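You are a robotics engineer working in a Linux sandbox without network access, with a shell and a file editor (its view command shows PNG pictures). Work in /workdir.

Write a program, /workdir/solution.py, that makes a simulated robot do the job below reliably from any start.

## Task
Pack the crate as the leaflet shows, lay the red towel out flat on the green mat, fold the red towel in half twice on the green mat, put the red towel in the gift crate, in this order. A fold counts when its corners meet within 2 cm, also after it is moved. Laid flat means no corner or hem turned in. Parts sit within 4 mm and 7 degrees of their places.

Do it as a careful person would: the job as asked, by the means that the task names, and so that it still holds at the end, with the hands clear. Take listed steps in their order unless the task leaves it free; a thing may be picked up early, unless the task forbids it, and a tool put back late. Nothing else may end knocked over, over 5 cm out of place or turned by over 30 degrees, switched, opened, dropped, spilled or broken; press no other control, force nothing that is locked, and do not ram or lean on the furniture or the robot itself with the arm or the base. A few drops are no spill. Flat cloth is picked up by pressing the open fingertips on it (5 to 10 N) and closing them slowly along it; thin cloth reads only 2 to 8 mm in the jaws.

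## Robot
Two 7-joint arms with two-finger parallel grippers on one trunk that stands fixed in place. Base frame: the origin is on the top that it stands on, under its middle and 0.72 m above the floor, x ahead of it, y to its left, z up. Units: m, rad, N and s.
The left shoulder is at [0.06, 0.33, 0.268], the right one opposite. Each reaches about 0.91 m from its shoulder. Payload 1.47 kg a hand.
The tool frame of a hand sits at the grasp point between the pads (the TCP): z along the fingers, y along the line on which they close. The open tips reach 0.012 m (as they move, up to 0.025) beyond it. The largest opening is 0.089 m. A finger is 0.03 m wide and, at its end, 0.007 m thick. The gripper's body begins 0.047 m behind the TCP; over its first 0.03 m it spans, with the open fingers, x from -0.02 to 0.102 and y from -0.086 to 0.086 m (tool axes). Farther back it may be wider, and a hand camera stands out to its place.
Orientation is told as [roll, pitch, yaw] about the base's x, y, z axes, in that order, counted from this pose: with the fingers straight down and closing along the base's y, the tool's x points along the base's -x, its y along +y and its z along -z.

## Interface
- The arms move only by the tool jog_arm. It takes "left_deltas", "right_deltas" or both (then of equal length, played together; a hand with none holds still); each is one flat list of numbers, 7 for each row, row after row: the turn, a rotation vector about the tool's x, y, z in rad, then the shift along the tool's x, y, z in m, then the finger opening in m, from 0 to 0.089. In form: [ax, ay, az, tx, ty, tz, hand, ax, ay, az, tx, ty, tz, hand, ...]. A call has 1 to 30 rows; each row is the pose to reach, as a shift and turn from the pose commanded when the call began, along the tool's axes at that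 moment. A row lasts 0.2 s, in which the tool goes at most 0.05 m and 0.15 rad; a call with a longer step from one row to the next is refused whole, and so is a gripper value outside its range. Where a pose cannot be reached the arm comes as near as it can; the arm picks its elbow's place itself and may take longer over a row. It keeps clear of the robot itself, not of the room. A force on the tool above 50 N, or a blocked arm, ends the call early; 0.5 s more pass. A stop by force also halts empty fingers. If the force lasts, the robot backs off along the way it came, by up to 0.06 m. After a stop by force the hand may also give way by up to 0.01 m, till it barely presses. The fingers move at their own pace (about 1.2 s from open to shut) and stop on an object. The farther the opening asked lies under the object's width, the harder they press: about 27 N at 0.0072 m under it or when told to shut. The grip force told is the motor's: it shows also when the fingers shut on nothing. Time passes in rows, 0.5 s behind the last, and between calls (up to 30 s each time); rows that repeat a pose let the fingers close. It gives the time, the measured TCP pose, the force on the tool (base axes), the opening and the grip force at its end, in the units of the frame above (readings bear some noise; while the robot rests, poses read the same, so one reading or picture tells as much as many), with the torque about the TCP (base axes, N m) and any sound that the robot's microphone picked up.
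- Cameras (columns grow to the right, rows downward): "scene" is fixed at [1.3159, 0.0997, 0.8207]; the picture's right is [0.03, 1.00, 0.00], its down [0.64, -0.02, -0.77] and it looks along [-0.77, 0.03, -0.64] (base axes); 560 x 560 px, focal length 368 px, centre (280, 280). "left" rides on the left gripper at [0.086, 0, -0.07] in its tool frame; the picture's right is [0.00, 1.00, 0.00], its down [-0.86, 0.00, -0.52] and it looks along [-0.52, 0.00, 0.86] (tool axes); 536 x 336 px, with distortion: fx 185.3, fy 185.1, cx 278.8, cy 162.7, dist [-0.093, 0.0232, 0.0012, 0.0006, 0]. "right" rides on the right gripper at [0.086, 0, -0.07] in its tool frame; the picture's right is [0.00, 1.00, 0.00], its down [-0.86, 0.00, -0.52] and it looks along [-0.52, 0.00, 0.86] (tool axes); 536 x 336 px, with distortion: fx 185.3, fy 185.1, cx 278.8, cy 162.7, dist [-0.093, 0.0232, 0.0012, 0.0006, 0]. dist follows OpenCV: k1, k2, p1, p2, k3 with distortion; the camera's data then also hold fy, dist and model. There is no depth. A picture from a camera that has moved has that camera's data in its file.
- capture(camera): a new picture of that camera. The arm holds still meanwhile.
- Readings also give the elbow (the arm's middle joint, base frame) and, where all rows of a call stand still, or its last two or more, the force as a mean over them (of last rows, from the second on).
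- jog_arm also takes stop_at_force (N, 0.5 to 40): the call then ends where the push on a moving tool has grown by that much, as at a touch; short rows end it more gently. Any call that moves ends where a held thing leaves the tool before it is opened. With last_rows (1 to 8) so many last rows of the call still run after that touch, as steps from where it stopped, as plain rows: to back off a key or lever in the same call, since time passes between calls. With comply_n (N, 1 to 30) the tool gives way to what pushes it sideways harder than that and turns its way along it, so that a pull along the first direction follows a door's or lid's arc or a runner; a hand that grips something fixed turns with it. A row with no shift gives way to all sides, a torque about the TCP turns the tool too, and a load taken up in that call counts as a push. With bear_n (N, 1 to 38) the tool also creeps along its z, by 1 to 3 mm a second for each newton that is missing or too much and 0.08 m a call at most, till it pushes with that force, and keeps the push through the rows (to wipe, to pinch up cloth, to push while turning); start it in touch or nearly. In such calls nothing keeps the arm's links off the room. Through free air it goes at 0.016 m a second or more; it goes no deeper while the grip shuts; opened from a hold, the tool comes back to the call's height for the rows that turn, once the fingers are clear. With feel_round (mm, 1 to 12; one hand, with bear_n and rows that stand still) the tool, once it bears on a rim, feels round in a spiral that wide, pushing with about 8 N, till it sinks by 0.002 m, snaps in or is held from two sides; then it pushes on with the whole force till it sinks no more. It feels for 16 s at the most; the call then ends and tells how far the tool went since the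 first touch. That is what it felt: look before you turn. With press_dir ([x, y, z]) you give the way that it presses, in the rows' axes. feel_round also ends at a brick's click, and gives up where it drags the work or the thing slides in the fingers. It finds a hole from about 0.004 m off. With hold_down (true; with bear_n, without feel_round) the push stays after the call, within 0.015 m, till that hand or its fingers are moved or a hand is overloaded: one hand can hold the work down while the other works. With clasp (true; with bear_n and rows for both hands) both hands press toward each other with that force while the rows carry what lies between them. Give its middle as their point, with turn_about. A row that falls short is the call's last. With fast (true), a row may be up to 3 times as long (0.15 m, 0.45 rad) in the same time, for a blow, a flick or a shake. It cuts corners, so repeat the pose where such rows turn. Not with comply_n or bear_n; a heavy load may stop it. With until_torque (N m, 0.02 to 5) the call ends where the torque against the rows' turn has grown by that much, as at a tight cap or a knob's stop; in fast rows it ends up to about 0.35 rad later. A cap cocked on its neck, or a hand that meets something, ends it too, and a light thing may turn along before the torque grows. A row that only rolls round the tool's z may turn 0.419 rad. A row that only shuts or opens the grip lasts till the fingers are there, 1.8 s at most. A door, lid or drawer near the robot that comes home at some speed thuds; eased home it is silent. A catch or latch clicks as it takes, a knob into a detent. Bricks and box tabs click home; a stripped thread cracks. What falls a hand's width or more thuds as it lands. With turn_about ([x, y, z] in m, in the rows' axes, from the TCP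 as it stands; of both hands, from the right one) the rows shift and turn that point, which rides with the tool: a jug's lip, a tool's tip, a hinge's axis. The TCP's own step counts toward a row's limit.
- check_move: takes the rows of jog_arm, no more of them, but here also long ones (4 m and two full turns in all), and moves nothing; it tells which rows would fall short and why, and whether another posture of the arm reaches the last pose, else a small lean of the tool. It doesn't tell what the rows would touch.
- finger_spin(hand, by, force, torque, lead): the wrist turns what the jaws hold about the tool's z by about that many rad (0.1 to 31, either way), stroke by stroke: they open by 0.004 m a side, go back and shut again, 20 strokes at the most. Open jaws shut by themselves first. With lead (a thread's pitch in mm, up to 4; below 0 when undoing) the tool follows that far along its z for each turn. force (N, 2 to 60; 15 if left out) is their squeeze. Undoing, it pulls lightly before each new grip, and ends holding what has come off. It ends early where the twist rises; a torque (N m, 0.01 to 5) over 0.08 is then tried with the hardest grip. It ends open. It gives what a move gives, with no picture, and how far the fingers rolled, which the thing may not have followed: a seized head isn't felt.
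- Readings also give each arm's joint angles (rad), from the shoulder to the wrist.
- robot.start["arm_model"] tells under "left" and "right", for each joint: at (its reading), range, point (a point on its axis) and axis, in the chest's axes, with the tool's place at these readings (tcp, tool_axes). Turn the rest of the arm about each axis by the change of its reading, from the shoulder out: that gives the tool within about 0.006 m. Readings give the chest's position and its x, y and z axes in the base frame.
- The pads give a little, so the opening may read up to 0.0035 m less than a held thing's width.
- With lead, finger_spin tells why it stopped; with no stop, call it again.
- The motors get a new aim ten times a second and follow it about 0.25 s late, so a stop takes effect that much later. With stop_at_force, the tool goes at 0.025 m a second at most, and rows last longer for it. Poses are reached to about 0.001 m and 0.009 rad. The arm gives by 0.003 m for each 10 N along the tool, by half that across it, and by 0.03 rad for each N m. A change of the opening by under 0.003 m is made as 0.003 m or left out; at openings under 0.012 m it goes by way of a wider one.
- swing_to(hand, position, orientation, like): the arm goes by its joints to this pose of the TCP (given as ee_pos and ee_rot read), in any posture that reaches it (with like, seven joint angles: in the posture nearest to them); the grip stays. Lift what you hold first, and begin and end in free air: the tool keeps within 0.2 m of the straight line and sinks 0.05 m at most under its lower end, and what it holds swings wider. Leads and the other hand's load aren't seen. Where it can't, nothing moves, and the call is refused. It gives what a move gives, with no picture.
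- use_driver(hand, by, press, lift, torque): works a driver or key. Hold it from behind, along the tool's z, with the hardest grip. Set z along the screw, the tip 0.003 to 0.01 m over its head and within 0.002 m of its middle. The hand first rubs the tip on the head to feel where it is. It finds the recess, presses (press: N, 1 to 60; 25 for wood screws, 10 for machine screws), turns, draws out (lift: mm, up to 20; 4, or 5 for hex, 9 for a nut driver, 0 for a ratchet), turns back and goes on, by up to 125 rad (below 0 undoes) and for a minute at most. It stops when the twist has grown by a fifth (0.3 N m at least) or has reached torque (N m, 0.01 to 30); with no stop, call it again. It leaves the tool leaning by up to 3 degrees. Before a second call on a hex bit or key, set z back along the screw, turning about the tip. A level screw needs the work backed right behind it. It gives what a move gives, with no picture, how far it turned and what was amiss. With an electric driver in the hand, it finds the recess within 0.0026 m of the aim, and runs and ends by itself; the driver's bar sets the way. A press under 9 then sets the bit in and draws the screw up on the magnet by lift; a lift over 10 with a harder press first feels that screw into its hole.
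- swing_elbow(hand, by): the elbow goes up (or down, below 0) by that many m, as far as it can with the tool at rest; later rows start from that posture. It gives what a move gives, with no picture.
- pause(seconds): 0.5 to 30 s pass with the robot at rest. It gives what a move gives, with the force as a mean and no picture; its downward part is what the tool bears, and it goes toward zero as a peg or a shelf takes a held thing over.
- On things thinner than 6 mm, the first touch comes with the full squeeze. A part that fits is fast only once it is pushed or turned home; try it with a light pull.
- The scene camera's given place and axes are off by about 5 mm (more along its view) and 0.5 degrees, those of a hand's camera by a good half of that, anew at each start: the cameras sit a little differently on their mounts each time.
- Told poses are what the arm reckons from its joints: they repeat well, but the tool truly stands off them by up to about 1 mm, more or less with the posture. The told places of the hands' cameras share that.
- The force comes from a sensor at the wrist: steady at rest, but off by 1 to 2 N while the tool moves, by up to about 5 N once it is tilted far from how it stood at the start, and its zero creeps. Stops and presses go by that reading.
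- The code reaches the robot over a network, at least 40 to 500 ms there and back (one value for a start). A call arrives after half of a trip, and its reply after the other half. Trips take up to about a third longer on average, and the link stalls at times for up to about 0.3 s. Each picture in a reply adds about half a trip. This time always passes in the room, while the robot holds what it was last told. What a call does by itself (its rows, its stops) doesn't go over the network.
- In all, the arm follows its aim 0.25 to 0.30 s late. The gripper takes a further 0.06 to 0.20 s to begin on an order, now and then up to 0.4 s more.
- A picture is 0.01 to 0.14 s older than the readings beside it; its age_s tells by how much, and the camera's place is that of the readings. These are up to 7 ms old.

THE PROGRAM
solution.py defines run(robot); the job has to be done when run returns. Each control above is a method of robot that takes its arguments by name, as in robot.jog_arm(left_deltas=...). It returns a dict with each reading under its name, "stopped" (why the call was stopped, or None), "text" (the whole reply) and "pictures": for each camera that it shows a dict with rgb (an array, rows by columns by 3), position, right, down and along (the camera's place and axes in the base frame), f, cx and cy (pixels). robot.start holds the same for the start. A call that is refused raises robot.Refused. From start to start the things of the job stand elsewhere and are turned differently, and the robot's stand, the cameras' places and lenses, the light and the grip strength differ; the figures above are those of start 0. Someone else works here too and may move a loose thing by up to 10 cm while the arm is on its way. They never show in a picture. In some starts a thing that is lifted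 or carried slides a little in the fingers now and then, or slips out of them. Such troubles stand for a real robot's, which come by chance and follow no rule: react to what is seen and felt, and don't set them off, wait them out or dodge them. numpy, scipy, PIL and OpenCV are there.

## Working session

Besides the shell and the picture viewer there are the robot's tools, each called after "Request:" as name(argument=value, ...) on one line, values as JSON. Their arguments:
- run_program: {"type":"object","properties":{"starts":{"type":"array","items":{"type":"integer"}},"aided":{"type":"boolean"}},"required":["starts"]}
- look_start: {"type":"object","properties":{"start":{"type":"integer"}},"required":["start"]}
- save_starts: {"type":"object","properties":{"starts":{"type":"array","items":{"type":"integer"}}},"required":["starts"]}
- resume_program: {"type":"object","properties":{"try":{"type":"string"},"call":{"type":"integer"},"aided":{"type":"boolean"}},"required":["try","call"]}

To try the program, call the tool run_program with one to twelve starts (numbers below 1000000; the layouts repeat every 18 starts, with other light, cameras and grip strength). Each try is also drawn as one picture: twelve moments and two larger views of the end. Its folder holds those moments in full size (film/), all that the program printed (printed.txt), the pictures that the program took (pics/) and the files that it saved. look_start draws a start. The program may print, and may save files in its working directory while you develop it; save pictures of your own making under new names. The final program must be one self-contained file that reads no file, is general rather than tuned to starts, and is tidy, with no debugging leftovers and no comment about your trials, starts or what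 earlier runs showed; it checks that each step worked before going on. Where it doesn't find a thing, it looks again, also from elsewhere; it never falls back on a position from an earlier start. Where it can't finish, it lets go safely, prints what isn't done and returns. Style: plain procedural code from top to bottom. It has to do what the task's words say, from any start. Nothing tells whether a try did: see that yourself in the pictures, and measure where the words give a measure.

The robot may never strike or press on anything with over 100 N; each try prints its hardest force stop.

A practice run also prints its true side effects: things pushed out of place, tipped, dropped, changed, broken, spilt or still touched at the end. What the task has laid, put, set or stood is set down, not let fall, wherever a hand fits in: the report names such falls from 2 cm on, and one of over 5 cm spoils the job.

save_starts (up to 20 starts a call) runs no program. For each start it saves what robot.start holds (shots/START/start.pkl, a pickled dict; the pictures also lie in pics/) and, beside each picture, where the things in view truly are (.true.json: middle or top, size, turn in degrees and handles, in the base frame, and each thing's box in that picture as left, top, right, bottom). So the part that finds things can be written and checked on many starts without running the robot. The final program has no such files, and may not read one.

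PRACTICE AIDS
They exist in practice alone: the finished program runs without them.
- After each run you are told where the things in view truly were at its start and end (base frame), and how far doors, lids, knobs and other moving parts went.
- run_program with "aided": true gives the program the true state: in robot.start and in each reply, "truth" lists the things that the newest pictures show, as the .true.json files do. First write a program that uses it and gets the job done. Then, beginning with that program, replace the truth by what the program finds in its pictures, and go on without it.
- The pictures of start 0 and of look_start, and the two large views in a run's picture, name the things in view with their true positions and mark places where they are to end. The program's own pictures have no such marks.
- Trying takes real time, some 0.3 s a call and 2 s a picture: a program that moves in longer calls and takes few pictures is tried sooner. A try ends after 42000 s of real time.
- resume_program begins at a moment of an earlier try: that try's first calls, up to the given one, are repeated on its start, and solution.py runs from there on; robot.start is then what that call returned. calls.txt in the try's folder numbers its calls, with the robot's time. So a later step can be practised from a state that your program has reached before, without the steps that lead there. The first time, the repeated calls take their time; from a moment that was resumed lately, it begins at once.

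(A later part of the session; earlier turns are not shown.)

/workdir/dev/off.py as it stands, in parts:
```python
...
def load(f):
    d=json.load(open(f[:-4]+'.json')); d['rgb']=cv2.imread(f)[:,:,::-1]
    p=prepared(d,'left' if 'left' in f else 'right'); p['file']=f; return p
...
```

View /workdir/viz/a.png

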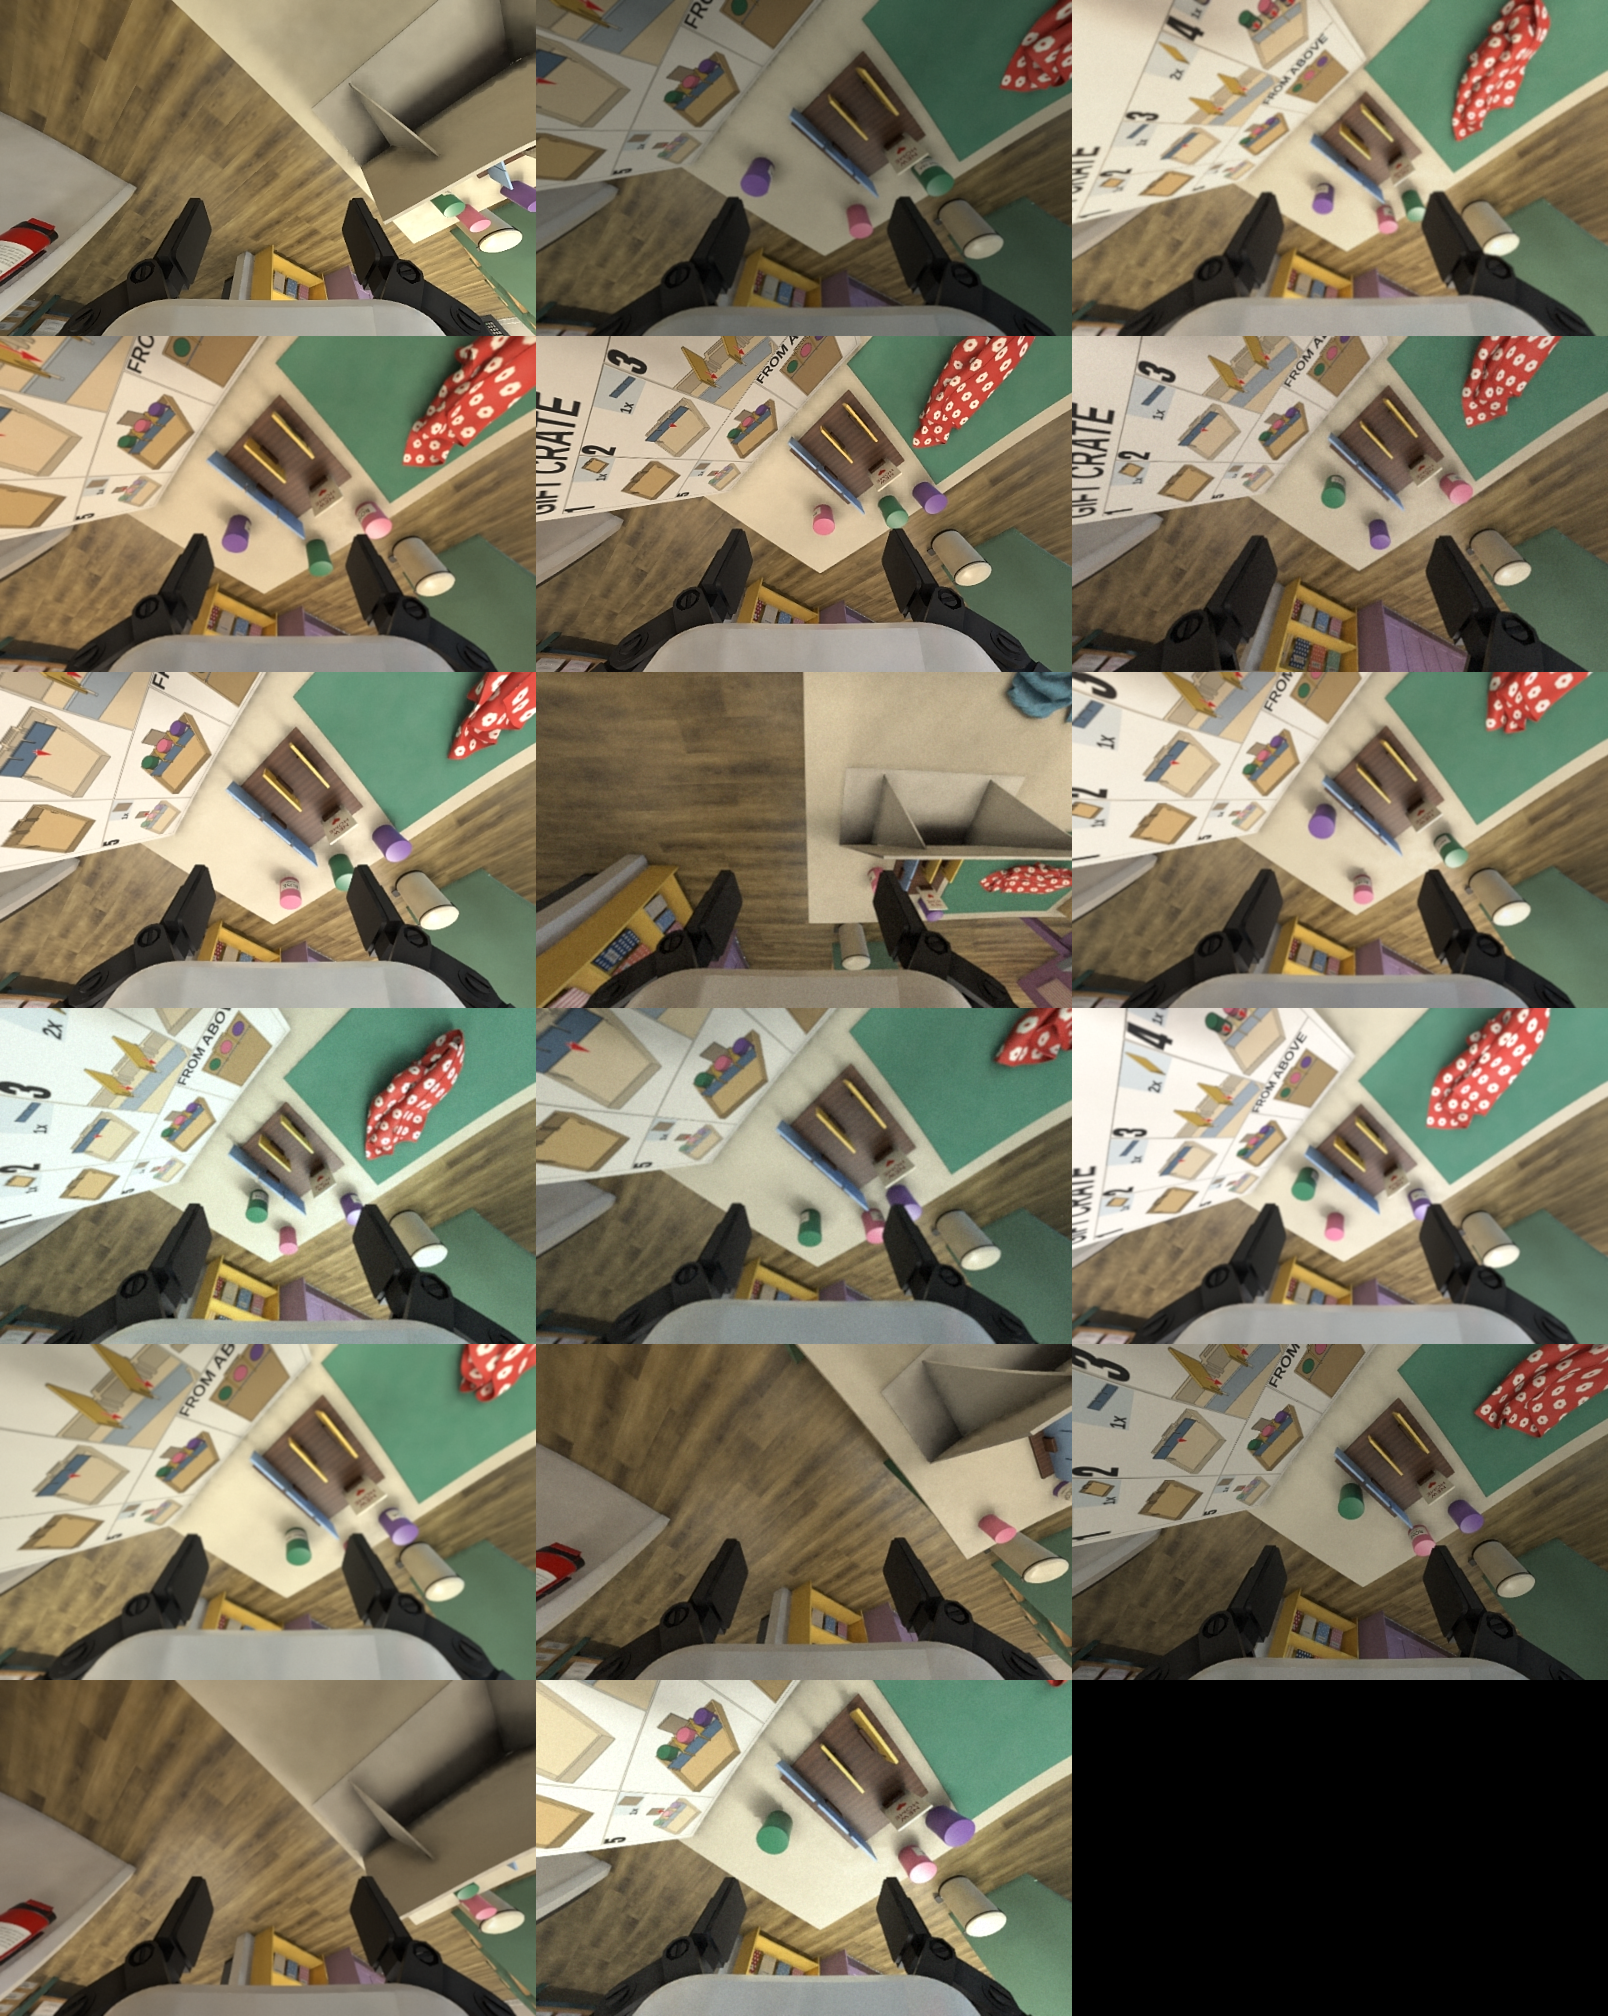

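```bash
cd /workdir && python - <<'E'
import cv2,numpy as np,json
out=[]
for s in (7,4):
    im=cv2.imread(f'shots/{s}/pics/000_scene.png')
    d=json.load(open(f'shots/{s}/pics/000_scene.true.json')); d=d if isinstance(d,list) else d['things']
    b=[t['box'] for t in d if 'leaflet' in t['name']][0]; print(b)
    c=im[max(0,b[1]-10):b[1]+190,max(0,b[0]-10):b[0]+190]
    out.append(cv2.resize(c,(800,800),interpolation=cv2.INTER_CUBIC))
a=np.hstack(out)
im=cv2.imread('shots/6/pics/000_right.png'); im2=cv2.imread('shots/17/pics/000_right.png')
b=np.hstack([cv2.resize(im[20:220,130:430],(800,533),interpolation=cv2.INTER_CUBIC),cv2.resize(im2[20:220,130:430],(800,533),interpolation=cv2.INTER_CUBIC)])
cv2.imwrite('viz/a.png',np.vstack([a,b]))
E
grep '^#' runs/025_start3/log.txt | cut -c1-200 | head -60
```

```text
[253, 86, 388, 241]
[0, 191, 206, 399]
# crate [0.0357 0.658  5.4982] 0.9724137931034482 [ 1.2174 -3.3324  0.3574  0.0259 -0.8426 -0.2906] 4
# long divider [0.5454 0.0566 0.7862] 0.9290780141843972
# first short divider [0.428  0.1102 0.8062] 0.6428571428571429
# first short divider [0.4705 0.0682 0.7944] 0.8928571428571429
# notch 198.11447 279.38818
# notch 359.94635 367.8335
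# greeting board [0.5272 0.1648 2.3393] 0.6704545454545454
# long divider [0.5449 0.056  0.7847] 1.0
# crate [  35.4703  657.9403 5497.6762] 0.95
# hold -25.24 0.78 [([-0.003, 0.619, 0.092], 0, [0.067, 0.117])] [-0.0201  0.6369  0.1145]
# foot 0.0417 [-0.7657  0.5584 -0.1736] -2.5 -0.069
# foot 0.0408 [-0.1117  0.6522  0.0598] -2.0 -0.116
# foot 0.0405 [ 0.3635 -0.3832 -0.174 ] -2.2 -0.132
# foot 0.0395 [-0.0861 -0.3603 -0.1744] -2.2 -0.107
# foot 0.0391 [ 0.0532 -0.6964  1.1126] -1.9 -0.094
# foot 0.0384 [ 1.0198  0.6526 -0.1747] -3.3 -0.074
# foot 0.0374 [ 0.8066 -0.654   0.8785] -1.8 -0.1
# foot 0.0367 [-0.5132  1.0973 -0.4088] -2.1 -0.085
# foot 0.0362 [ 1.1386  0.1575 -0.1745] -2.2 -0.129
# foot 0.0357 [ 0.575  -0.8858 -0.175 ] -1.9 -0.132
# foot 0.0349 [ 0.8556  1.8546 -0.1745] -3.0 -0.074
# foot 0.0335 [ 0.9929 -0.4653  0.8781] -2.0 -0.083
# foot 0.0346 [ 2.2995  0.3186 -0.1753] -2.4 -0.086
# foot 0.0339 [-0.1315 -2.7166  0.0596] -2.2 -0.079
# foot 0.0334 [ 0.7616  1.0463 -0.4084] -1.8 -0.112
# foot 0.0318 [ 1.3028 -0.4947  0.6448] -1.9 -0.12
# foot 0.0313 [ 1.9385  0.9534 -0.4083] -2.2 -0.098
# foot 0.0308 [ 1.5148 -0.7617 -0.0574] -2.7 -0.117
# foot 0.0305 [-0.8892 -2.5753  0.0596] -2.9 -0.111
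# foot 0.029 [ 1.9616 -0.0089 -0.1744] -5.3 -0.089
# foot 0.0291 [ 0.9773  1.6366 -0.6417] -2.7 0.0
# foot 0.029 [ 0.126  -2.0549  0.1766] -6.0 -0.011
# foot 0.0287 [ 2.1502 -0.185  -0.9934] -6.3 -0.022
# foot 0.0288 [-0.6544 -2.6916  0.1766] -5.2 -0.036
```

View /workdir/viz/a.png

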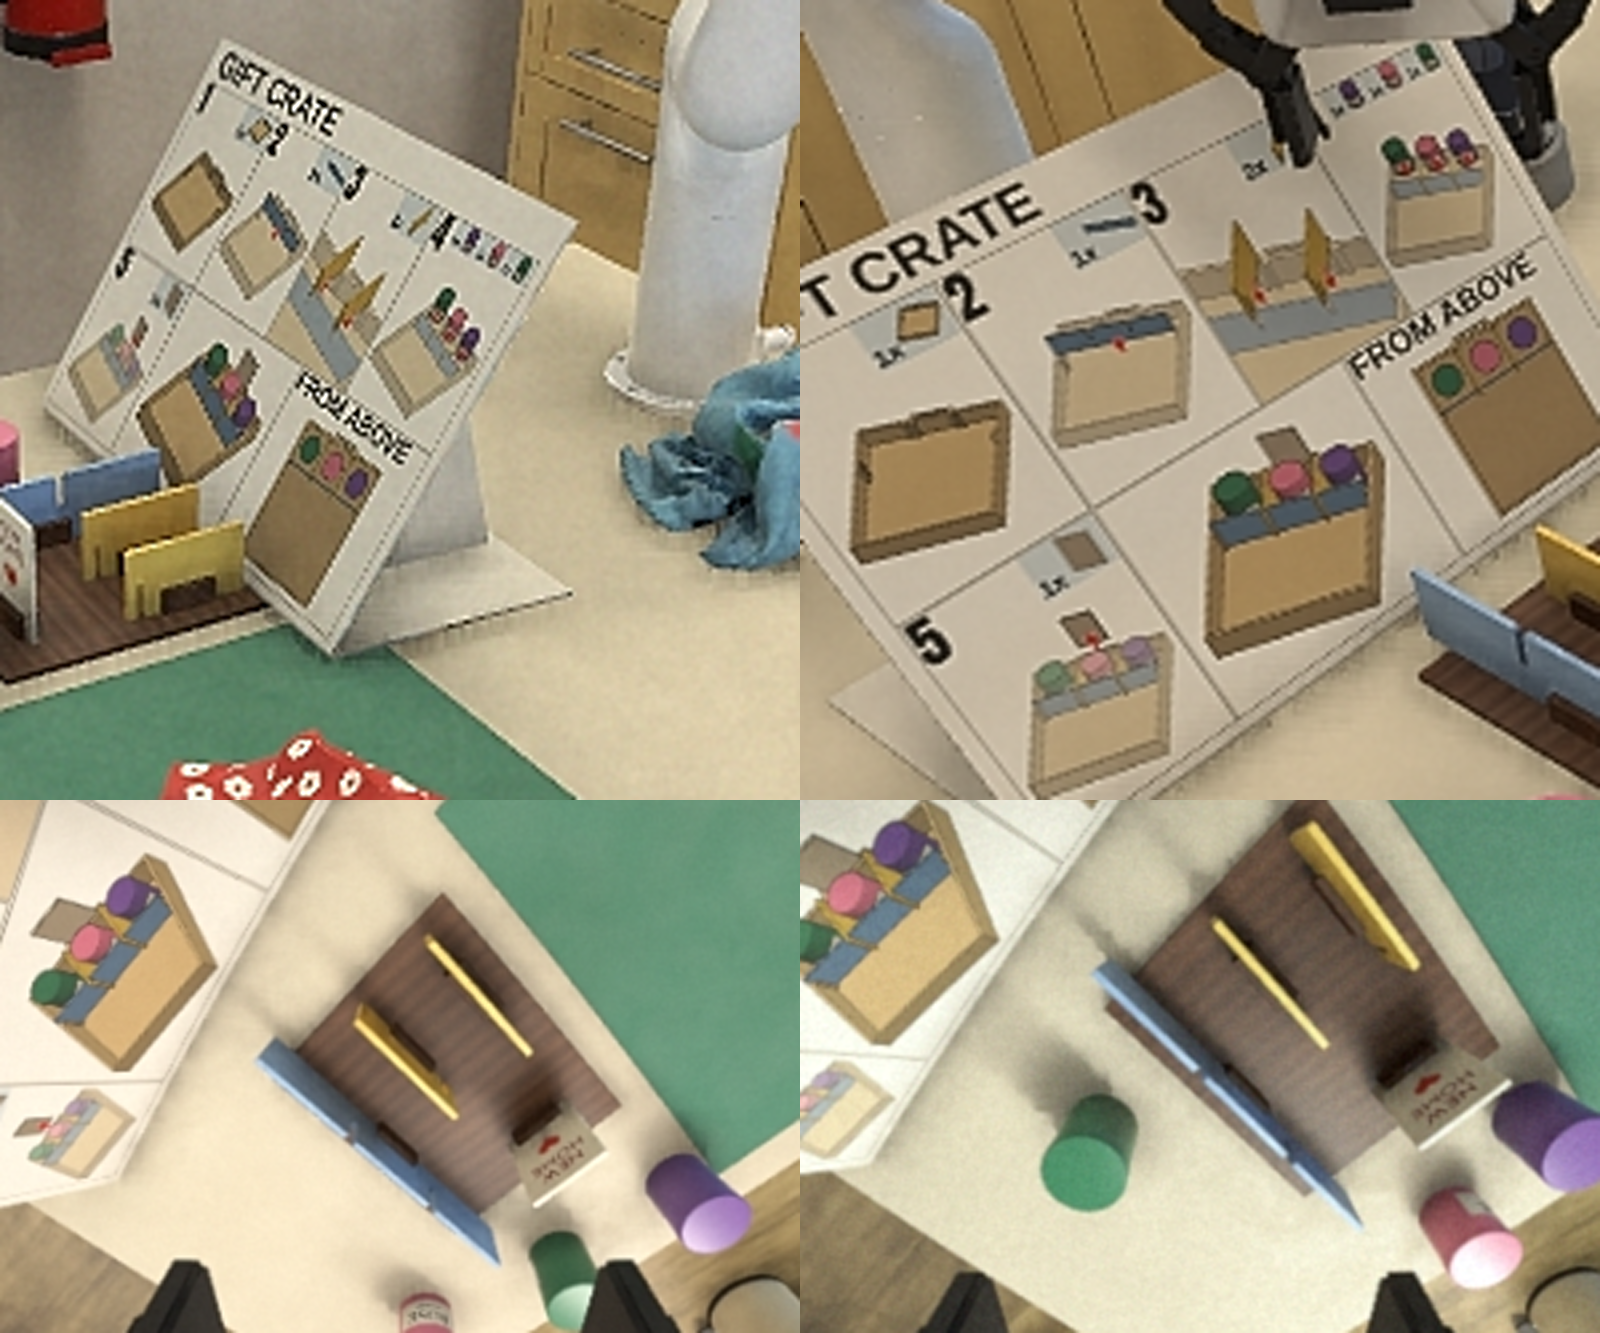

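```bash
cd /workdir && for r in 024_start0 025_start1 025_start2 025_start4 025_start5 025_start6; do echo == $r; grep '^#' runs/$r/log.txt | grep -E 'foot |IN|hold|crate \[ |held|notch' | cut -c1-130 | sed 's/\[{.*//' ; done | awk '{print}' | head -230
```

```text
== 024_start0
# notch 232.35016 329.2508
# notch 329.11697 371.11243
# crate [  35.6442  656.6471 5490.7893] 0.94
# hold [-25.0506   0.4313  -3.8651] 1.0 
# foot 0.0414 [ 0.3712  0.0728 -0.5229] -2.4 0.102
# IN long divider 0.005 [-0.3753  1.2392  0.6471]
# crate [  35.4901  656.7172 5488.7364] 0.94
# hold [-0.8289  1.2441 21.5966] 0.6956521739130435 
# foot 0.042 [ 0.3662 -0.5036 -0.183 ] -5.2 0.034
# foot 0.0421 [-0.2441  0.1822  0.169 ] -4.0 0.058
# foot 0.0418 [-0.3189 -0.2575 -0.271 ] -5.0 0.035
# foot 0.0419 [-0.8631  0.6447  0.213 ] -5.3 0.037
# foot 0.0415 [-0.9829 -0.637  -0.183 ] -4.2 0.023
# IN first short divider 0.0053 [-0.2381  1.1504  0.477 ]
# crate [  35.9396  657.0731 5489.144 ] 0.78
# hold [-0.0625  0.5648  5.7195] 0.8571428571428571 
# foot 0.0415 [ 0.5742 -0.5818 -0.1077] -5.2 0.037
# IN second short divider 0.0051 [-0.6627  0.1716  0.2443]
# crate [  35.7205  657.2415 5490.9381] 0.81
# tea tin held [ 1.9712 -2.0577] 0.5806451612903226 5.4891439583618675 
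# crate [  34.893   657.0463 5489.8612] 0.84
# candle tin held [-0.9465  0.3459] 0.6071428571428571 5.490938105251042 
# crate [  35.6374  657.5326 5490.1638] 0.77
# cocoa tin held [ 1.8107 -2.0974] 0.5862068965517241 5.489861191059266 
# crate [  36.4844  657.4595 5490.698 ] 0.88
# hold [  -1.1556   -1.4071 -151.9058] 0.3684210526315789 
# foot 0.0418 [-0.2437 -0.166  -0.1516] -4.8 0.034
# foot 0.0413 [-0.1935  1.3783 -0.0957] -4.6 -0.012
# foot 0.0415 [-0.1107 -0.3657 -0.0956] -4.7 -0.003
# foot 0.0412 [0.3781 0.1554 0.1003] -5.3 0.005
# foot 0.0417 [-1.0728 -0.7555  0.1003] -4.2 0.003
# foot 0.0413 [ 1.1661 -1.3684  0.1001] -5.6 -0.022
# foot 0.0413 [-0.1756  0.1617 -0.1517] -5.3 -0.017
# foot 0.0413 [-0.0037  0.9015  0.0443] -5.3 0.032
# foot 0.0414 [ 0.6341 -1.2255  0.0443] -4.7 0.018
# foot 0.0415 [-1.1738  1.2124  0.0443] -5.2 -0.02
# foot 0.0412 [-0.5538 -1.5754 -0.2077] -4.4 -0.012
# foot 0.041 [-0.417   0.986   0.1003] -5.2 -0.014
# foot 0.041 [0.7886 0.4996 0.1003] -3.9 0.023
# foot 0.0411 [ 0.5768  2.1354 -0.1517] -4.5 -0.015
# foot 0.0412 [ 0.3871 -1.1174  0.1003] -4.6 -0.021
# foot 0.041 [-0.8818  1.6532 -0.1517] -5.3 -0.0
# foot 0.041 [-1.2258  0.3072 -0.1517] -5.0 -0.026
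# foot 0.0411 [1.4253 0.1979 0.1003] -4.6 -0.026
# foot 0.0412 [ 2.3992 -1.8359  0.1004] -5.3 0.011
# foot 0.041 [ 1.4985 -0.441   0.0443] -5.4 -0.037
# foot 0.0411 [ 1.4087 -0.9609  0.0443] -4.4 -0.031
# foot 0.0409 [ 1.3454 -0.003  -0.1796] -4.9 0.017
# foot 0.0409 [-2.2327  1.0421  0.0444] -5.6 -0.016
# foot 0.0411 [0.454  0.7812 0.1004] -5.5 -0.022
# foot 0.0409 [-0.0095 -1.639  -0.1796] -5.5 0.01
== 025_start1
# notch 138.94952 271.02023
# notch 327.0412 323.7639
# crate [  35.1403  657.7418 5498.2882] 0.95
# hold -25.01 0.68 [([-0.005, 0.619, 0.09], 0, [0.064, 0.116])] [-0.0225  0.6359  0.1127]
# foot 0.0414 [ 0.259   0.4604 -0.129 ] -2.0 -0.12
# foot 0.0407 [ 0.0284 -0.9616 -0.1306] -2.2 0.112
# IN long divider 0.005 [-0.918  -0.3627 -0.012 ]
# crate [  34.4495  657.9716 5497.3383] 0.85
# hold -3.47 1.0 [([0.47, 0.067, 0.031], 0, [0.006, 0.056]), ([-0.058, 0.62, 0.092], 0, [0.067, 0.117])] [-0.0559  0.6215  0.1154]
# foot 0.0425 [ 0.2267 -0.726   0.116 ] -5.0 0.047
# IN first short divider 0.0055 [-0.9339  0.5282  0.1162]
# crate [  34.7063  657.7407 5497.405 ] 0.69
# hold -1.42 0.88 [([-0.003, 0.566, 0.093], 0, [0.067, 0.118]), ([-0.056, 0.622, 0.03], 0, [0.005, 0.055])] [-0.0021  0.5663  0.11
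# foot 0.0414 [ 0.0451 -0.972   0.0255] -4.6 0.044
# foot 0.0291 [-0.5209 -0.2651  0.0255] -5.7 -0.035
# foot 0.0293 [0.1154 0.0407 0.0255] -3.7 -0.042
# foot 0.0292 [ 0.0245  0.9873 -0.0625] -4.5 -0.033
# foot 0.0293 [ 1.0853  0.6342 -0.0625] -6.1 -0.02
# foot 0.029 [-0.3581 -0.3191  0.4212] -5.7 -0.035
# foot 0.0292 [ 0.5914 -0.8394  0.4213] -5.9 -0.035
# foot 0.0291 [0.6347 2.6399 0.1134] -5.2 -0.035
# foot 0.029 [ 1.6961 -0.0214  0.1134] -5.7 -0.035
# foot 0.0289 [0.4229 1.7191 0.0694] -5.3 -0.046
# foot 0.0288 [ 0.4938 -1.3554  0.4214] -5.8 -0.037
# foot 0.0287 [ 1.4129 -1.0015  0.4214] -4.7 -0.035
# foot 0.0286 [ 1.3393  1.4048 -0.1505] -5.5 -0.033
# foot 0.0286 [ 1.3634 -0.0689  0.2455] -5.9 -0.035
# foot 0.0288 [ 1.9766 -0.1253 -0.1506] -5.9 -0.034
# foot 0.0289 [ 2.0319  1.0095 -0.0186] -5.5 -0.038
# foot 0.0287 [ 0.8263 -1.2212  0.4657] -5.7 -0.029
# foot 0.0287 [-0.588   1.9115 -0.5906] -6.0 -0.028
# foot 0.0287 [ 1.6959 -0.8177  0.2454] -5.9 -0.033
# foot 0.0283 [ 1.9339  2.3255 -0.2385] -5.2 -0.038
# foot 0.0282 [ 1.1724  1.6161 -0.1944] -6.2 -0.036
# foot 0.0285 [ 1.6747 -0.4306 -0.1945] -5.3 -0.035
# foot 0.0285 [ 1.0878 -2.3059  0.9493] -5.9 -0.029
# foot 0.0284 [ 0.239  -1.7405  0.9493] -5.8 -0.035
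== 025_start2
# notch 207.65222 338.6219
# notch 316.7212 347.79593
# crate [  35.9715  657.0502 5493.7806] 0.95
# hold -25.25 0.5 [([-0.004, 0.618, 0.092], 0, [0.067, 0.117])] [-0.0213  0.6354  0.1156]
# IN long divider 0.0053 [-0.7265  0.2196  0.2808]
# crate [  35.8274  656.9249 5492.0862] 0.93
# hold 0.31 0.94 [([0.47, 0.067, 0.031], 0, [0.006, 0.056]), ([-0.054, 0.623, 0.091], 0, [0.065, 0.116])] [-0.0549  0.6218  0.1141
# IN first short divider 0.0053 [-0.1246 -0.4432 -0.0487]
# crate [  36.0457  657.1913 5493.0237] 0.7
# hold -1.72 0.82 [([-0.001, 0.565, 0.091], 0, [0.066, 0.116]), ([-0.055, 0.623, 0.03], 0, [0.005, 0.055])] [-0.0002  0.5659  0.11
# IN second short divider 0.0057 [-0.1082 -0.8252  0.2181]
# crate [  36.0115  657.2151 5494.4113] 0.8
# tea tin held [ 2.4312 -2.2103] 0.6666666666666666 5.493023685276831 
# crate [  35.6932  657.5253 5493.1416] 0.79
# candle tin held [ 0.579  -0.3932] 0.9285714285714286 5.494411304345852 
# crate [  35.4065  657.5738 5493.3586] 0.75
# cocoa tin held [ 0.8978 -0.2116] 0.6071428571428571 5.493141610842311 
# crate [  37.0676  658.2682 5487.8998] 0.86
# hold -0.69 0.9 [([-0.066, 0.557, 0.11], 0, [0.067, 0.152])] [-0.0662  0.5571  0.1496]
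# foot 0.0215 [-0.2071 -0.0866 -0.076 ] -4.5 0.034
# foot 0.0213 [-0.3097  0.1932  0.1201] -5.2 -0.04
# foot 0.0215 [-0.2408  0.4058  0.1481] -5.0 -0.028
# foot 0.0215 [ 0.5338  1.4722 -0.0758] -5.2 -0.017
# foot 0.0232 [-0.2983 -0.9126 -0.048 ] -1.8 0.077
# foot 0.0214 [ 0.3954  0.1183 -0.0759] -5.5 -0.016
# foot 0.0224 [ 0.7466  0.2509 -0.0759] -3.4 -0.023
# foot 0.0216 [-0.5845 -0.6808 -0.0757] -5.8 -0.038
# foot 0.0216 [ 0.0827 -1.2059  0.12  ] -1.5 -0.098
# foot 0.0214 [0.28   0.2811 0.092 ] -6.1 -0.024
# foot 0.0236 [0.2617 0.7519 0.0641] -1.0 0.069
# foot 0.0214 [ 0.9783 -0.5428 -0.1601] -5.3 -0.043
# foot 0.0215 [ 0.9081 -1.0047 -0.1321] -5.8 0.001
# foot 0.0219 [0.0082 0.5317 0.0356] -2.3 -0.015
# foot 0.0215 [-0.9824  1.6642  0.0359] -4.6 0.004
# foot 0.0237 [-0.7181 -1.5644 -0.2159] -1.5 0.017
# foot 0.0214 [ 1.8792 -0.1509  0.0641] -5.7 -0.026
# foot 0.0249 [0.3915 0.7411 0.1481] -1.1 0.062
== 025_start4
# notch 84.34786 259.8985
# notch 277.7287 269.8408
# crate [  36.3723  660.2391 5594.2364] 0.55
# hold -24.87 0.07 [([0.002, 0.614, 0.061], 10, [0.016, 0.106])] [-0.0201  0.6307  0.1147]
# foot 0.0541 [-0.5916  0.346   0.579 ] -6.3 -0.047
# foot 0.0541 [ 0.1688 -0.492  -0.7069] -5.4 -0.043
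# foot 0.0541 [ 0.5261 -0.1076  0.5795] -5.8 -0.035
# foot 0.054 [-0.3039  0.8279 -0.474 ] -5.5 -0.027
# foot 0.0541 [-0.7804 -1.8486 -0.474 ] -4.9 -0.026
# foot 0.0539 [-0.008   1.5742  0.5801] -5.6 -0.036
# foot 0.0539 [ 0.6534 -0.31    0.5794] -4.9 -0.025
# foot 0.0542 [ 1.3994 -0.1306 -0.2396] -5.4 -0.034
# foot 0.0541 [-0.9785  1.0976 -1.2924] -5.6 -0.035
# foot 0.0542 [ 0.423   1.4788 -0.2397] -5.3 -0.042
# foot 0.0542 [-0.2406 -2.3067  0.813 ] -5.7 -0.035
# foot 0.0541 [-1.0871 -1.8393 -0.2393] -5.6 -0.031
# foot 0.0542 [-0.1902 -1.307   0.813 ] -5.7 -0.05
# foot 0.0542 [-0.8453  1.1317 -0.0055] -5.1 -0.02
# foot 0.0541 [ 0.7275  2.1229 -0.006 ] -5.6 -0.038
# foot 0.0543 [ 0.0693 -3.2125 -0.006 ] -5.5 -0.041
# foot 0.0541 [-1.7842  1.3795 -0.0071] -5.9 -0.041
# foot 0.0545 [-2.2946 -0.3233 -0.0053] -6.1 -0.033
# foot 0.054 [ 1.6327 -0.2463 -1.059 ] -5.9 -0.039
# foot 0.054 [-0.53   -2.1922 -0.1233] -5.6 -0.032
# foot 0.0541 [-0.045  -1.3248 -0.1236] -6.1 -0.041
# foot 0.0543 [-0.5471 -0.8972 -0.2401] -5.5 -0.04
# foot 0.054 [ 0.4135  1.927  -0.2402] -5.8 -0.035
# foot 0.0544 [-1.7572  0.6913 -0.2404] -4.8 -0.027
# foot 0.0542 [ 0.2839 -2.98    0.813 ] -5.9 -0.032
== 025_start5
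# notch 171.62283 310.4943
# notch 411.88568 412.8573
# crate [  35.2294  656.6339 5495.677 ] 0.94
# hold -24.72 0.17 [([-0.006, 0.618, 0.093], 0, [0.067, 0.118])] [-0.023   0.6349  0.1152]
# foot 0.0404 [-1.1923  1.3696  0.2924] -4.4 -0.131
# foot 0.0425 [ 0.3048 -0.1614  0.0595] -2.3 0.084
# foot 0.0425 [-0.8972 -0.2346  0.0595] -1.5 0.068
# IN long divider 0.0048 [0.303  0.5653 0.1765]
# crate [  35.1319  657.2966 5495.5099] 0.93
# hold 0.5 0.83 [([0.47, 0.067, 0.031], 0, [0.006, 0.056]), ([-0.055, 0.622, 0.091], 0, [0.066, 0.116])] [-0.0563  0.6207  0.1139]
# IN first short divider 0.0049 [-0.4433 -0.4171 -0.0672]
# crate [  35.4287  656.9986 5494.9912] 0.82
# hold 1.18 0.95 [([-0.002, 0.565, 0.086], 1, [0.06, 0.112]), ([-0.056, 0.623, 0.03], 0, [0.005, 0.055])] [-0.0016  0.5657  0.1148
# foot 0.0493 [-0.098  -0.2649  0.3517] -5.4 0.041
# foot 0.0492 [-0.2114 -0.5117 -0.0444] -5.2 0.034
# foot 0.0488 [-0.0014  0.3503  0.3515] -5.1 0.045
# IN second short divider 0.0118 [-1.2723 -0.54   -0.0445]
# crate [  34.8077  656.6771 5496.0365] 0.85
# tea tin held [ 0.8709 -0.0548] 0.6923076923076923 5.49499122211063 
# crate [  34.842   656.498  5493.5718] 0.76
# candle tin held [0.6275 0.11  ] 0.6071428571428571 5.496036473923296 
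# crate [  34.452   657.0686 5494.3561] 0.79
# cocoa tin held [ 1.5622 -1.1548] 0.4642857142857143 5.4935718110123 
# crate [  34.942   656.7321 5494.6999] 0.85
# hold -0.97 0.36 [([-0.067, 0.556, 0.11], 0, [0.067, 0.152])] [-0.0669  0.5557  0.1504]
# foot 0.0223 [-0.7441  0.4196 -0.1824] -5.9 -0.044
# foot 0.0222 [-0.1749 -0.7087  0.0416] -4.9 -0.015
# foot 0.0223 [0.1754 0.353  0.0416] -4.8 -0.02
# foot 0.0221 [0.4426 0.7114 0.0412] -6.0 0.022
# foot 0.0221 [ 1.0483 -0.563   0.0416] -5.3 -0.045
# foot 0.0235 [-0.6535  0.9874  0.0416] -1.1 0.02
# foot 0.022 [ 0.9069 -0.5634  0.0416] -4.5 -0.048
# foot 0.0222 [ 0.5596 -1.6625  0.0694] -5.9 -0.02
# foot 0.022 [ 0.8964 -0.7494 -0.1265] -5.2 0.016
# foot 0.0223 [-0.6531  0.5392 -0.0704] -2.0 -0.027
# foot 0.0244 [-0.8676  1.3164 -0.0704] -1.1 0.01
# foot 0.0221 [ 1.8955 -0.1354 -0.0704] -5.3 -0.029
# foot 0.023 [ 0.9913 -0.5006  0.1819] -2.4 -0.005
# foot 0.0228 [ 0.5593  0.9364 -0.0711] -2.4 -0.035
# foot 0.0231 [ 0.8757 -0.4412 -0.0143] -1.0 -0.065
# foot 0.0227 [ 0.6499 -0.9887 -0.0144] -2.1 -0.051
# foot 0.0219 [-0.4663  0.8936 -0.0143] -6.1 -0.024
# foot 0.0222 [ 0.8907  1.8641 -0.0143] -5.6 -0.017
== 025_start6
# notch 143.00731 284.21753
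# notch 304.9851 326.06955
# crate [  35.417   657.529  5497.1313] 0.96
# hold -25.53 0.22 [([-0.004, 0.618, 0.091], 0, [0.066, 0.116])] [-0.0214  0.636   0.1144]
# foot 0.0423 [-0.2143  0.1402  0.2409] -2.2 -0.079
# foot 0.0422 [0.5405 1.0322 0.2403] -5.5 -0.08
# foot 0.0423 [-0.3069 -0.6654  0.2403] -4.7 0.004
# foot 0.0424 [-0.4495  1.3598  0.24  ] -6.5 -0.023
# IN long divider 0.006 [ 0.748  -0.1196  0.2396]
# crate [  35.5705  657.062  5495.5047] 0.95
# hold -0.96 0.78 [([0.47, 0.067, 0.031], 0, [0.006, 0.056]), ([-0.056, 0.621, 0.093], 0, [0.068, 0.119])] [-0.056   0.6214  0.116
# IN first short divider 0.0046 [-0.3702 -0.1647  0.109 ]
# crate [  36.1539  657.1768 5495.9823] 0.84
# hold -1.36 0.61 [([-0.001, 0.565, 0.092], 0, [0.067, 0.117]), ([-0.055, 0.622, 0.03], 0, [0.005, 0.055])] [-0.0014  0.5655  0.11
# foot 0.0414 [-0.2712  0.448   0.088 ] -5.0 0.008
# foot 0.0411 [ 0.58   -1.0729 -0.308 ] -5.1 0.031
# IN second short divider 0.0046 [-0.4807 -1.0001 -0.176 ]
# crate [  36.6996  657.3184 5497.9813] 0.96
# tea tin held [-0.052  -0.0243] 0.04 5.4959822956992195 
```

```bash
cd /workdir && grep -n -A16 '^# long divider' runs/025_start4/log.txt | tail -22 | cut -c1-330; echo; grep -n -B8 -A3 'hold 1.18' runs/025_start5/log.txt | cut -c1-330; echo; tail -22 runs/025_start6/log.txt | cut -c1-330
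```

```text
46-# notch 277.7287 269.8408
47-# greeting board [0.5184 0.1662 2.4258] 0.7727272727272727
48-41 jog_a t=77.1 (2) l n=8 p=[0.5631, 0.0793, 0.1011] r=[0.002, -0.003, -2.262] F=[0.3, -0.2, 0.2] T=[0.03, 0.04, 0.0] w=0.0248 g=0.0 q=[2.72, -0.79, -2.05, 1.78, -0.79, 1.09, 1.83]  
49-42 swing t=78.5 (1) l n=0 p=[0.5631, 0.0796, 0.1013] r=[0.0, -0.003, -2.262] F=[0.3, 0.1, -0.4] T=[-0.01, 0.03, 0.0] w=0.0248 g=0.0 q=[3.02, -0.55, -2.47, 1.81, -0.42, 0.93, 1.61] {'by': 0.3} ['left hand out of reach, approached as far as the arm can: row 1']
50-43 capture {'camera': 'left'}
51:# long divider [0.5467 0.06   0.8787] 0.0
52-44 jog_a t=80.0 (1) l n=1 p=[0.5622, 0.079, 0.0867] r=[-0.001, 0.005, -2.264] F=[0.1, 0.1, 0.1] T=[-0.01, 0.0, -0.01] w=0.0248 g=0.0 q=[2.98, -0.6, -2.42, 1.82, -0.5, 0.92, 1.67]  
53-45 jog_a t=82.2 (1) l n=7 p=[0.5628, 0.079, 0.0543] r=[-0.001, 0.005, -2.262] F=[0.3, 0.1, 0.0] T=[-0.01, 0.02, 0.0] w=0.0248 g=0.2 q=[2.86, -0.75, -2.26, 1.81, -0.72, 0.93, 1.8] {'stop_at_force': 4.0} 
54-46 jog_a t=83.8 (2) l n=1 p=[0.5645, 0.0772, 0.0551] r=[0.007, 0.005, -2.286] F=[6.5, -3.7, 0.0] T=[-0.07, -0.02, -0.72] w=0.0056 g=26.6 q=[2.86, -0.76, -2.26, 1.8, -0.73, 0.93, 1.78]  
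55-47 jog_a t=90.6 (9) l n=30 p=[0.1414, 0.6848, 0.1895] r=[0.005, 0.004, -1.024] F=[0.2, 0.3, -0.1] T=[-0.03, 0.02, 0.0] w=0.004 g=25.5 q=[1.26, 0.36, -2.64, 2.47, 0.21, 0.99, 0.6]  
56-48 jog_a t=93.2 (3) l n=9 p=[-0.0207, 0.6306, 0.115] r=[0.002, 0.0, -0.695] F=[-0.6, 0.6, 0.0] T=[0.02, 0.07, -0.02] w=0.004 g=25.2 q=[0.77, 0.42, -2.58, 2.75, 0.32, 0.78, 0.37]  
57-49 swing t=94.6 (2) l n=0 p=[-0.0201, 0.6307, 0.1147] r=[0.003, -0.002, -0.693] F=[-0.3, 0.5, 0.2] T=[0.02, -0.01, 0.02] w=0.004 g=25.5 q=[1.06, 0.37, -2.88, 2.76, 0.15, 0.75, 0.5] {'by': 0.3} ['left hand out of reach, approached as far as the arm can: row 1']
58-50 capture {'camera': 'left'}
59-# crate [  36.3723  660.2391 5594.2364] 0.55
60-# hold -24.87 0.07 [([0.002, 0.614, 0.061], 10, [0.016, 0.106])] [-0.0201  0.6307  0.1147]
61-51 jog_a t=96.2 (2) l n=2 p=[-0.0184, 0.6329, 0.1112] r=[0.004, -0.002, -0.686] F=[0.0, 0.0, -0.5] T=[0.0, -0.01, 0.01] w=0.004 g=25.7 q=[1.0, 0.36, -2.81, 2.75, 0.18, 0.74, 0.5]  
62-52 jog_a t=98.7 (3) l n=30 p=[-0.0188, 0.6333, 0.1021] r=[0.004, 0.0, -0.684] F=[-0.7, 1.3, 0.2] T=[0.05, 0.03, 0.06] w=0.004 g=26.0 q=[0.83, 0.36, -2.62, 2.76, 0.27, 0.71, 0.43] {'stop_at_force': 1.8} ["stopped in row 9 (left hand): the force on the tool changed by as much as was asked; the commanded pose now lies on the row
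63-53 jog_a t=100.2 (2) l n=3 p=[-0.0185, 0.6334, 0.102] r=[0.002, 0.0, -0.684] F=[1.2, -1.8, 5.8] T=[-0.01, 0.05, 0.05] w=0.004 g=26.1 q=[0.83, 0.36, -2.62, 2.76, 0.27, 0.71, 0.43]  
64-# foot 0.0541 [-0.5916  0.346   0.579 ] -6.3 -0.047
65-54 jog_a t=101.4 (2) l n=2 p=[-0.0176, 0.6325, 0.105] r=[-0.009, 0.003, -0.695] F=[-0.6, 1.1, 0.2] T=[-0.01, -0.01, 0.03] w=0.004 g=25.4 q=[0.83, 0.37, -2.62, 2.76, 0.26, 0.73, 0.43]  
66-55 jog_a t=103.0 (3) l n=30 p=[-0.0181, 0.6328, 0.1021] r=[-0.009, 0.002, -0.695] F=[0.0, 0.2, 0.5] T=[-0.02, -0.02, 0.01] w=0.004 g=25.9 q=[0.82, 0.36, -2.61, 2.76, 0.26, 0.72, 0.43] {'stop_at_force': 1.8} ["stopped in row 4 (left hand): the force on the tool changed by as much as was asked; the commanded pose now lies on th
67-56 jog_a t=104.5 (2) l n=3 p=[-0.0182, 0.6327, 0.1021] r=[-0.009, 0.002, -0.693] F=[1.1, -1.4, 5.6] T=[-0.06, -0.02, 0.04] w=0.004 g=25.7 q=[0.82, 0.36, -2.61, 2.76, 0.26, 0.72, 0.43]  

98-79 jog_a t=168.3 (1) l n=1 p=[0.4711, 0.0678, 0.087] r=[0.002, -0.002, -2.36] F=[0.3, -0.6, 0.1] T=[0.07, 0.04, -0.01] w=0.0248 g=0.1 q=[-0.11, 0.34, 0.7, 2.15, -0.31, 0.76, 1.57]  
99-80 jog_a t=170.5 (2) l n=7 p=[0.4711, 0.0679, 0.0543] r=[0.002, -0.002, -2.36] F=[0.3, -0.5, 0.0] T=[0.09, 0.05, -0.01] w=0.0248 g=0.0 q=[-0.09, 0.42, 0.67, 2.16, -0.4, 0.69, 1.63] {'stop_at_force': 4.0} 
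100-81 jog_a t=172.2 (2) l n=1 p=[0.4713, 0.0679, 0.0545] r=[0.002, -0.002, -2.36] F=[0.0, -0.3, 0.0] T=[0.13, 0.04, 0.0] w=0.004 g=25.6 q=[-0.09, 0.42, 0.67, 2.16, -0.4, 0.69, 1.63]  
101-82 jog_a t=179.1 (8) l n=30 p=[0.0771, 0.6049, 0.1889] r=[0.002, -0.002, -2.36] F=[0.3, -0.7, -0.4] T=[0.12, 0.07, 0.0] w=0.004 g=25.6 q=[-1.14, -0.7, -0.34, 2.72, -0.24, 1.1, -0.51]  
102-83 jog_a t=181.2 (3) l n=6 p=[-0.0018, 0.5654, 0.1146] r=[0.003, -0.004, -2.36] F=[0.3, -0.6, -0.5] T=[0.1, 0.07, -0.01] w=0.004 g=25.8 q=[-1.34, -0.75, -0.56, 2.94, -0.47, 0.93, -0.69]  
103-84 swing t=182.6 (2) l n=0 p=[-0.0016, 0.5657, 0.1148] r=[0.003, -0.004, -2.36] F=[0.2, -0.6, -0.2] T=[0.09, 0.03, -0.01] w=0.004 g=25.5 q=[-1.65, -0.67, -0.2, 2.96, -0.17, 0.86, -0.92] {'by': 0.3} ['left hand out of reach, approached as far as the arm can: row 1']
104-85 capture {'camera': 'left'}
105-# crate [  35.4287  656.9986 5494.9912] 0.82
106:# hold 1.18 0.95 [([-0.002, 0.565, 0.086], 1, [0.06, 0.112]), ([-0.056, 0.623, 0.03], 0, [0.005, 0.055])] [-0.0016  0.5657  0.1148]
107-86 jog_a t=184.3 (2) l n=2 p=[-0.0018, 0.5655, 0.1114] r=[-0.002, 0.003, -2.351] F=[0.2, -0.7, -0.6] T=[0.11, 0.05, -0.02] w=0.004 g=25.5 q=[-1.66, -0.67, -0.21, 2.97, -0.17, 0.84, -0.91]  
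108-87 jog_a t=187.4 (4) l n=30 p=[-0.0018, 0.5652, 0.0973] r=[-0.002, 0.003, -2.351] F=[0.2, -0.8, 0.2] T=[0.08, 0.04, 0.0] w=0.004 g=25.4 q=[-1.66, -0.63, -0.22, 2.99, -0.18, 0.77, -0.91] {'stop_at_force': 1.8} ["stopped in row 11 (left hand): the force on the tool changed by as much as was asked; the commanded pose now lies o
109-88 jog_a t=188.9 (2) l n=3 p=[-0.0019, 0.566, 0.0971] r=[-0.002, -0.002, -2.349] F=[1.4, -1.6, 4.8] T=[-0.08, 0.15, 0.05] w=0.004 g=25.9 q=[-1.65, -0.62, -0.21, 2.99, -0.18, 0.77, -0.9]  

112 jog_a t=227.3 (1) l n=1 p=[0.6601, 0.2046, 0.1061] r=[-0.002, -0.002, 2.936] F=[0.1, -0.3, -0.5] T=[0.03, 0.0, 0.02] w=0.0748 g=0.2 q=[-0.12, 0.65, 0.41, 1.55, -0.29, 1.01, 0.17]  
113 jog_a t=230.0 (2) l n=9 p=[0.6602, 0.2049, 0.0658] r=[-0.002, -0.002, 2.936] F=[-0.2, -0.5, -0.3] T=[0.07, -0.06, 0.02] w=0.0748 g=0.0 q=[-0.1, 0.7, 0.39, 1.57, -0.31, 0.93, 0.19] {'stop_at_force': 4.0} 
114 jog_a t=231.6 (1) l n=1 p=[0.6602, 0.2047, 0.0657] r=[-0.002, -0.002, 2.936] F=[-0.2, -0.4, -0.1] T=[0.07, -0.05, 0.02] w=0.0448 g=0.1 q=[-0.1, 0.7, 0.39, 1.57, -0.31, 0.93, 0.19]  
115 check_move every row is in reach
116 jog_a t=238.7 (5) l n=30 p=[0.1126, 0.6075, 0.189] r=[0.002, 0.0, -1.264] F=[-0.2, 0.1, 0.1] T=[-0.01, -0.04, 0.0] w=0.0448 g=0.0 q=[-1.14, -0.65, -0.22, 2.71, -0.15, 1.07, 0.63]  
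117 jog_a t=241.1 (2) l n=8 p=[0.024, 0.533, 0.1396] r=[0.002, -0.004, -0.791] F=[0.3, -0.4, -0.3] T=[0.06, 0.03, 0.01] w=0.0448 g=0.1 q=[-1.48, -0.98, -0.3, 3.01, -0.28, 1.11, 0.83]  
118 swing t=242.3 (1) l n=0 p=[0.0241, 0.5331, 0.1399] r=[0.002, -0.002, -0.791] F=[0.1, -0.2, -0.5] T=[0.03, 0.01, 0.02] w=0.0448 g=0.2 q=[-1.61, -0.96, -0.16, 3.01, -0.14, 1.09, 0.72] {'by': 0.3} ['left hand out of reach, approached as far as the arm can: row 1']
119 capture {'camera': 'left'}
# crate [  36.6996  657.3184 5497.9813] 0.96
# tea tin held [-0.052  -0.0243] 0.04 5.4959822956992195 [{'name': 'tea tin', 'centre': [0.725, 0.147, 0.035], 'size': [0.053, 0.053, 0.07], 'yaw': 63.0, 'tilt': 0, 'foot_top_z': [0.0, 0.07]}]
120 jog_a t=243.8 (1) l n=1 p=[0.0241, 0.5323, 0.1318] r=[0.002, -0.002, -0.791] F=[0.3, 0.1, 0.0] T=[-0.01, 0.04, 0.01] w=0.0448 g=0.1 q=[-1.61, -0.95, -0.16, 3.03, -0.15, 1.05, 0.72]  
121 jog_a t=249.0 (4) l n=22 p=[0.0242, 0.5326, 0.067] r=[0.003, -0.002, -0.791] F=[-0.1, -0.3, -0.2] T=[0.04, -0.03, 0.01] w=0.0448 g=0.1 q=[-1.63, -0.72, -0.2, 3.14, -0.19, 0.71, 0.72] {'stop_at_force': 3.0} 
122 jog_a t=250.4 (2) l n=1 p=[0.0241, 0.5324, 0.067] r=[0.002, -0.002, -0.791] F=[-1.1, -1.2, 0.0] T=[0.01, -0.01, 0.02] w=0.0584 g=0.0 q=[-1.63, -0.72, -0.2, 3.14, -0.19, 0.71, 0.72]  
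123 jog_a t=251.6 (1) l n=2 p=[0.0252, 0.5327, 0.1311] r=[0.004, 0.0, -0.79] F=[0.0, -0.1, -0.4] T=[0.01, -0.01, 0.02] w=0.0588 g=0.1 q=[-1.62, -0.95, -0.15, 3.04, -0.13, 1.05, 0.71]  
124 check_move every row is in reach
125 jog_a t=258.8 (5) l n=30 p=[0.6157, 0.4506, 0.1881] r=[0.024, 0.14, -2.763] F=[0.2, -0.1, -0.3] T=[0.02, 0.01, 0.0] w=0.0888 g=0.0 q=[-0.63, 0.29, 0.45, 1.86, -0.16, 0.88, 0.27]  
126 jog_a t=262.1 (3) l n=12 p=[0.7176, 0.1016, 0.1302] r=[0.002, 0.2, 2.808] F=[-0.4, -0.2, -0.7] T=[0.03, -0.11, 0.01] w=0.0888 g=0.1 q=[-0.03, 0.8, 0.53, 1.32, -0.47, 0.93, 0.24]  
127 swing t=263.3 (1) l n=0 p=[0.7176, 0.1016, 0.1307] r=[0.002, 0.2, 2.81] F=[-0.3, -0.2, 0.0] T=[0.04, -0.06, 0.03] w=0.0888 g=0.0 q=[0.02, 0.78, 0.45, 1.33, -0.39, 0.92, 0.21] {'by': 0.3} ['left hand out of reach, approached as far as the arm can: row 1']
128 capture {'camera': 'left'}
# candle tin [0.7322 0.0881] 0.9130434782608695 2.804253161652228 0.2 [{'name': 'candle tin', 'centre': [0.732, 0.087, 0.031], 'size': [0.053, 0.053, 0.062], 'yaw': -92.0, 'tilt': 0, 'foot_top_z': [0.0, 0.062]}]
129 jog_a t=265.3 (1) l n=1 p=[0.7245, 0.0906, 0.0967] r=[0.002, 0.202, 2.808] F=[0.0, -0.1, -0.3] T=[0.03, -0.03, 0.02] w=0.0748 g=0.0 q=[0.06, 0.86, 0.43, 1.28, -0.41, 0.88, 0.22]  
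130 jog_a t=266.9 (2) l n=8 p=[0.7262, 0.0891, 0.0898] r=[0.0, 0.2, 2.808] F=[-0.2, -0.3, -0.1] T=[0.05, -0.06, 0.03] w=0.0748 g=0.1 q=[0.07, 0.88, 0.42, 1.27, -0.42, 0.87, 0.23] {'stop_at_force': 4.0} ["stopped in row 4 (left hand): the force on the tool changed by as much as was asked; the commanded pose now lies on the row's 
```

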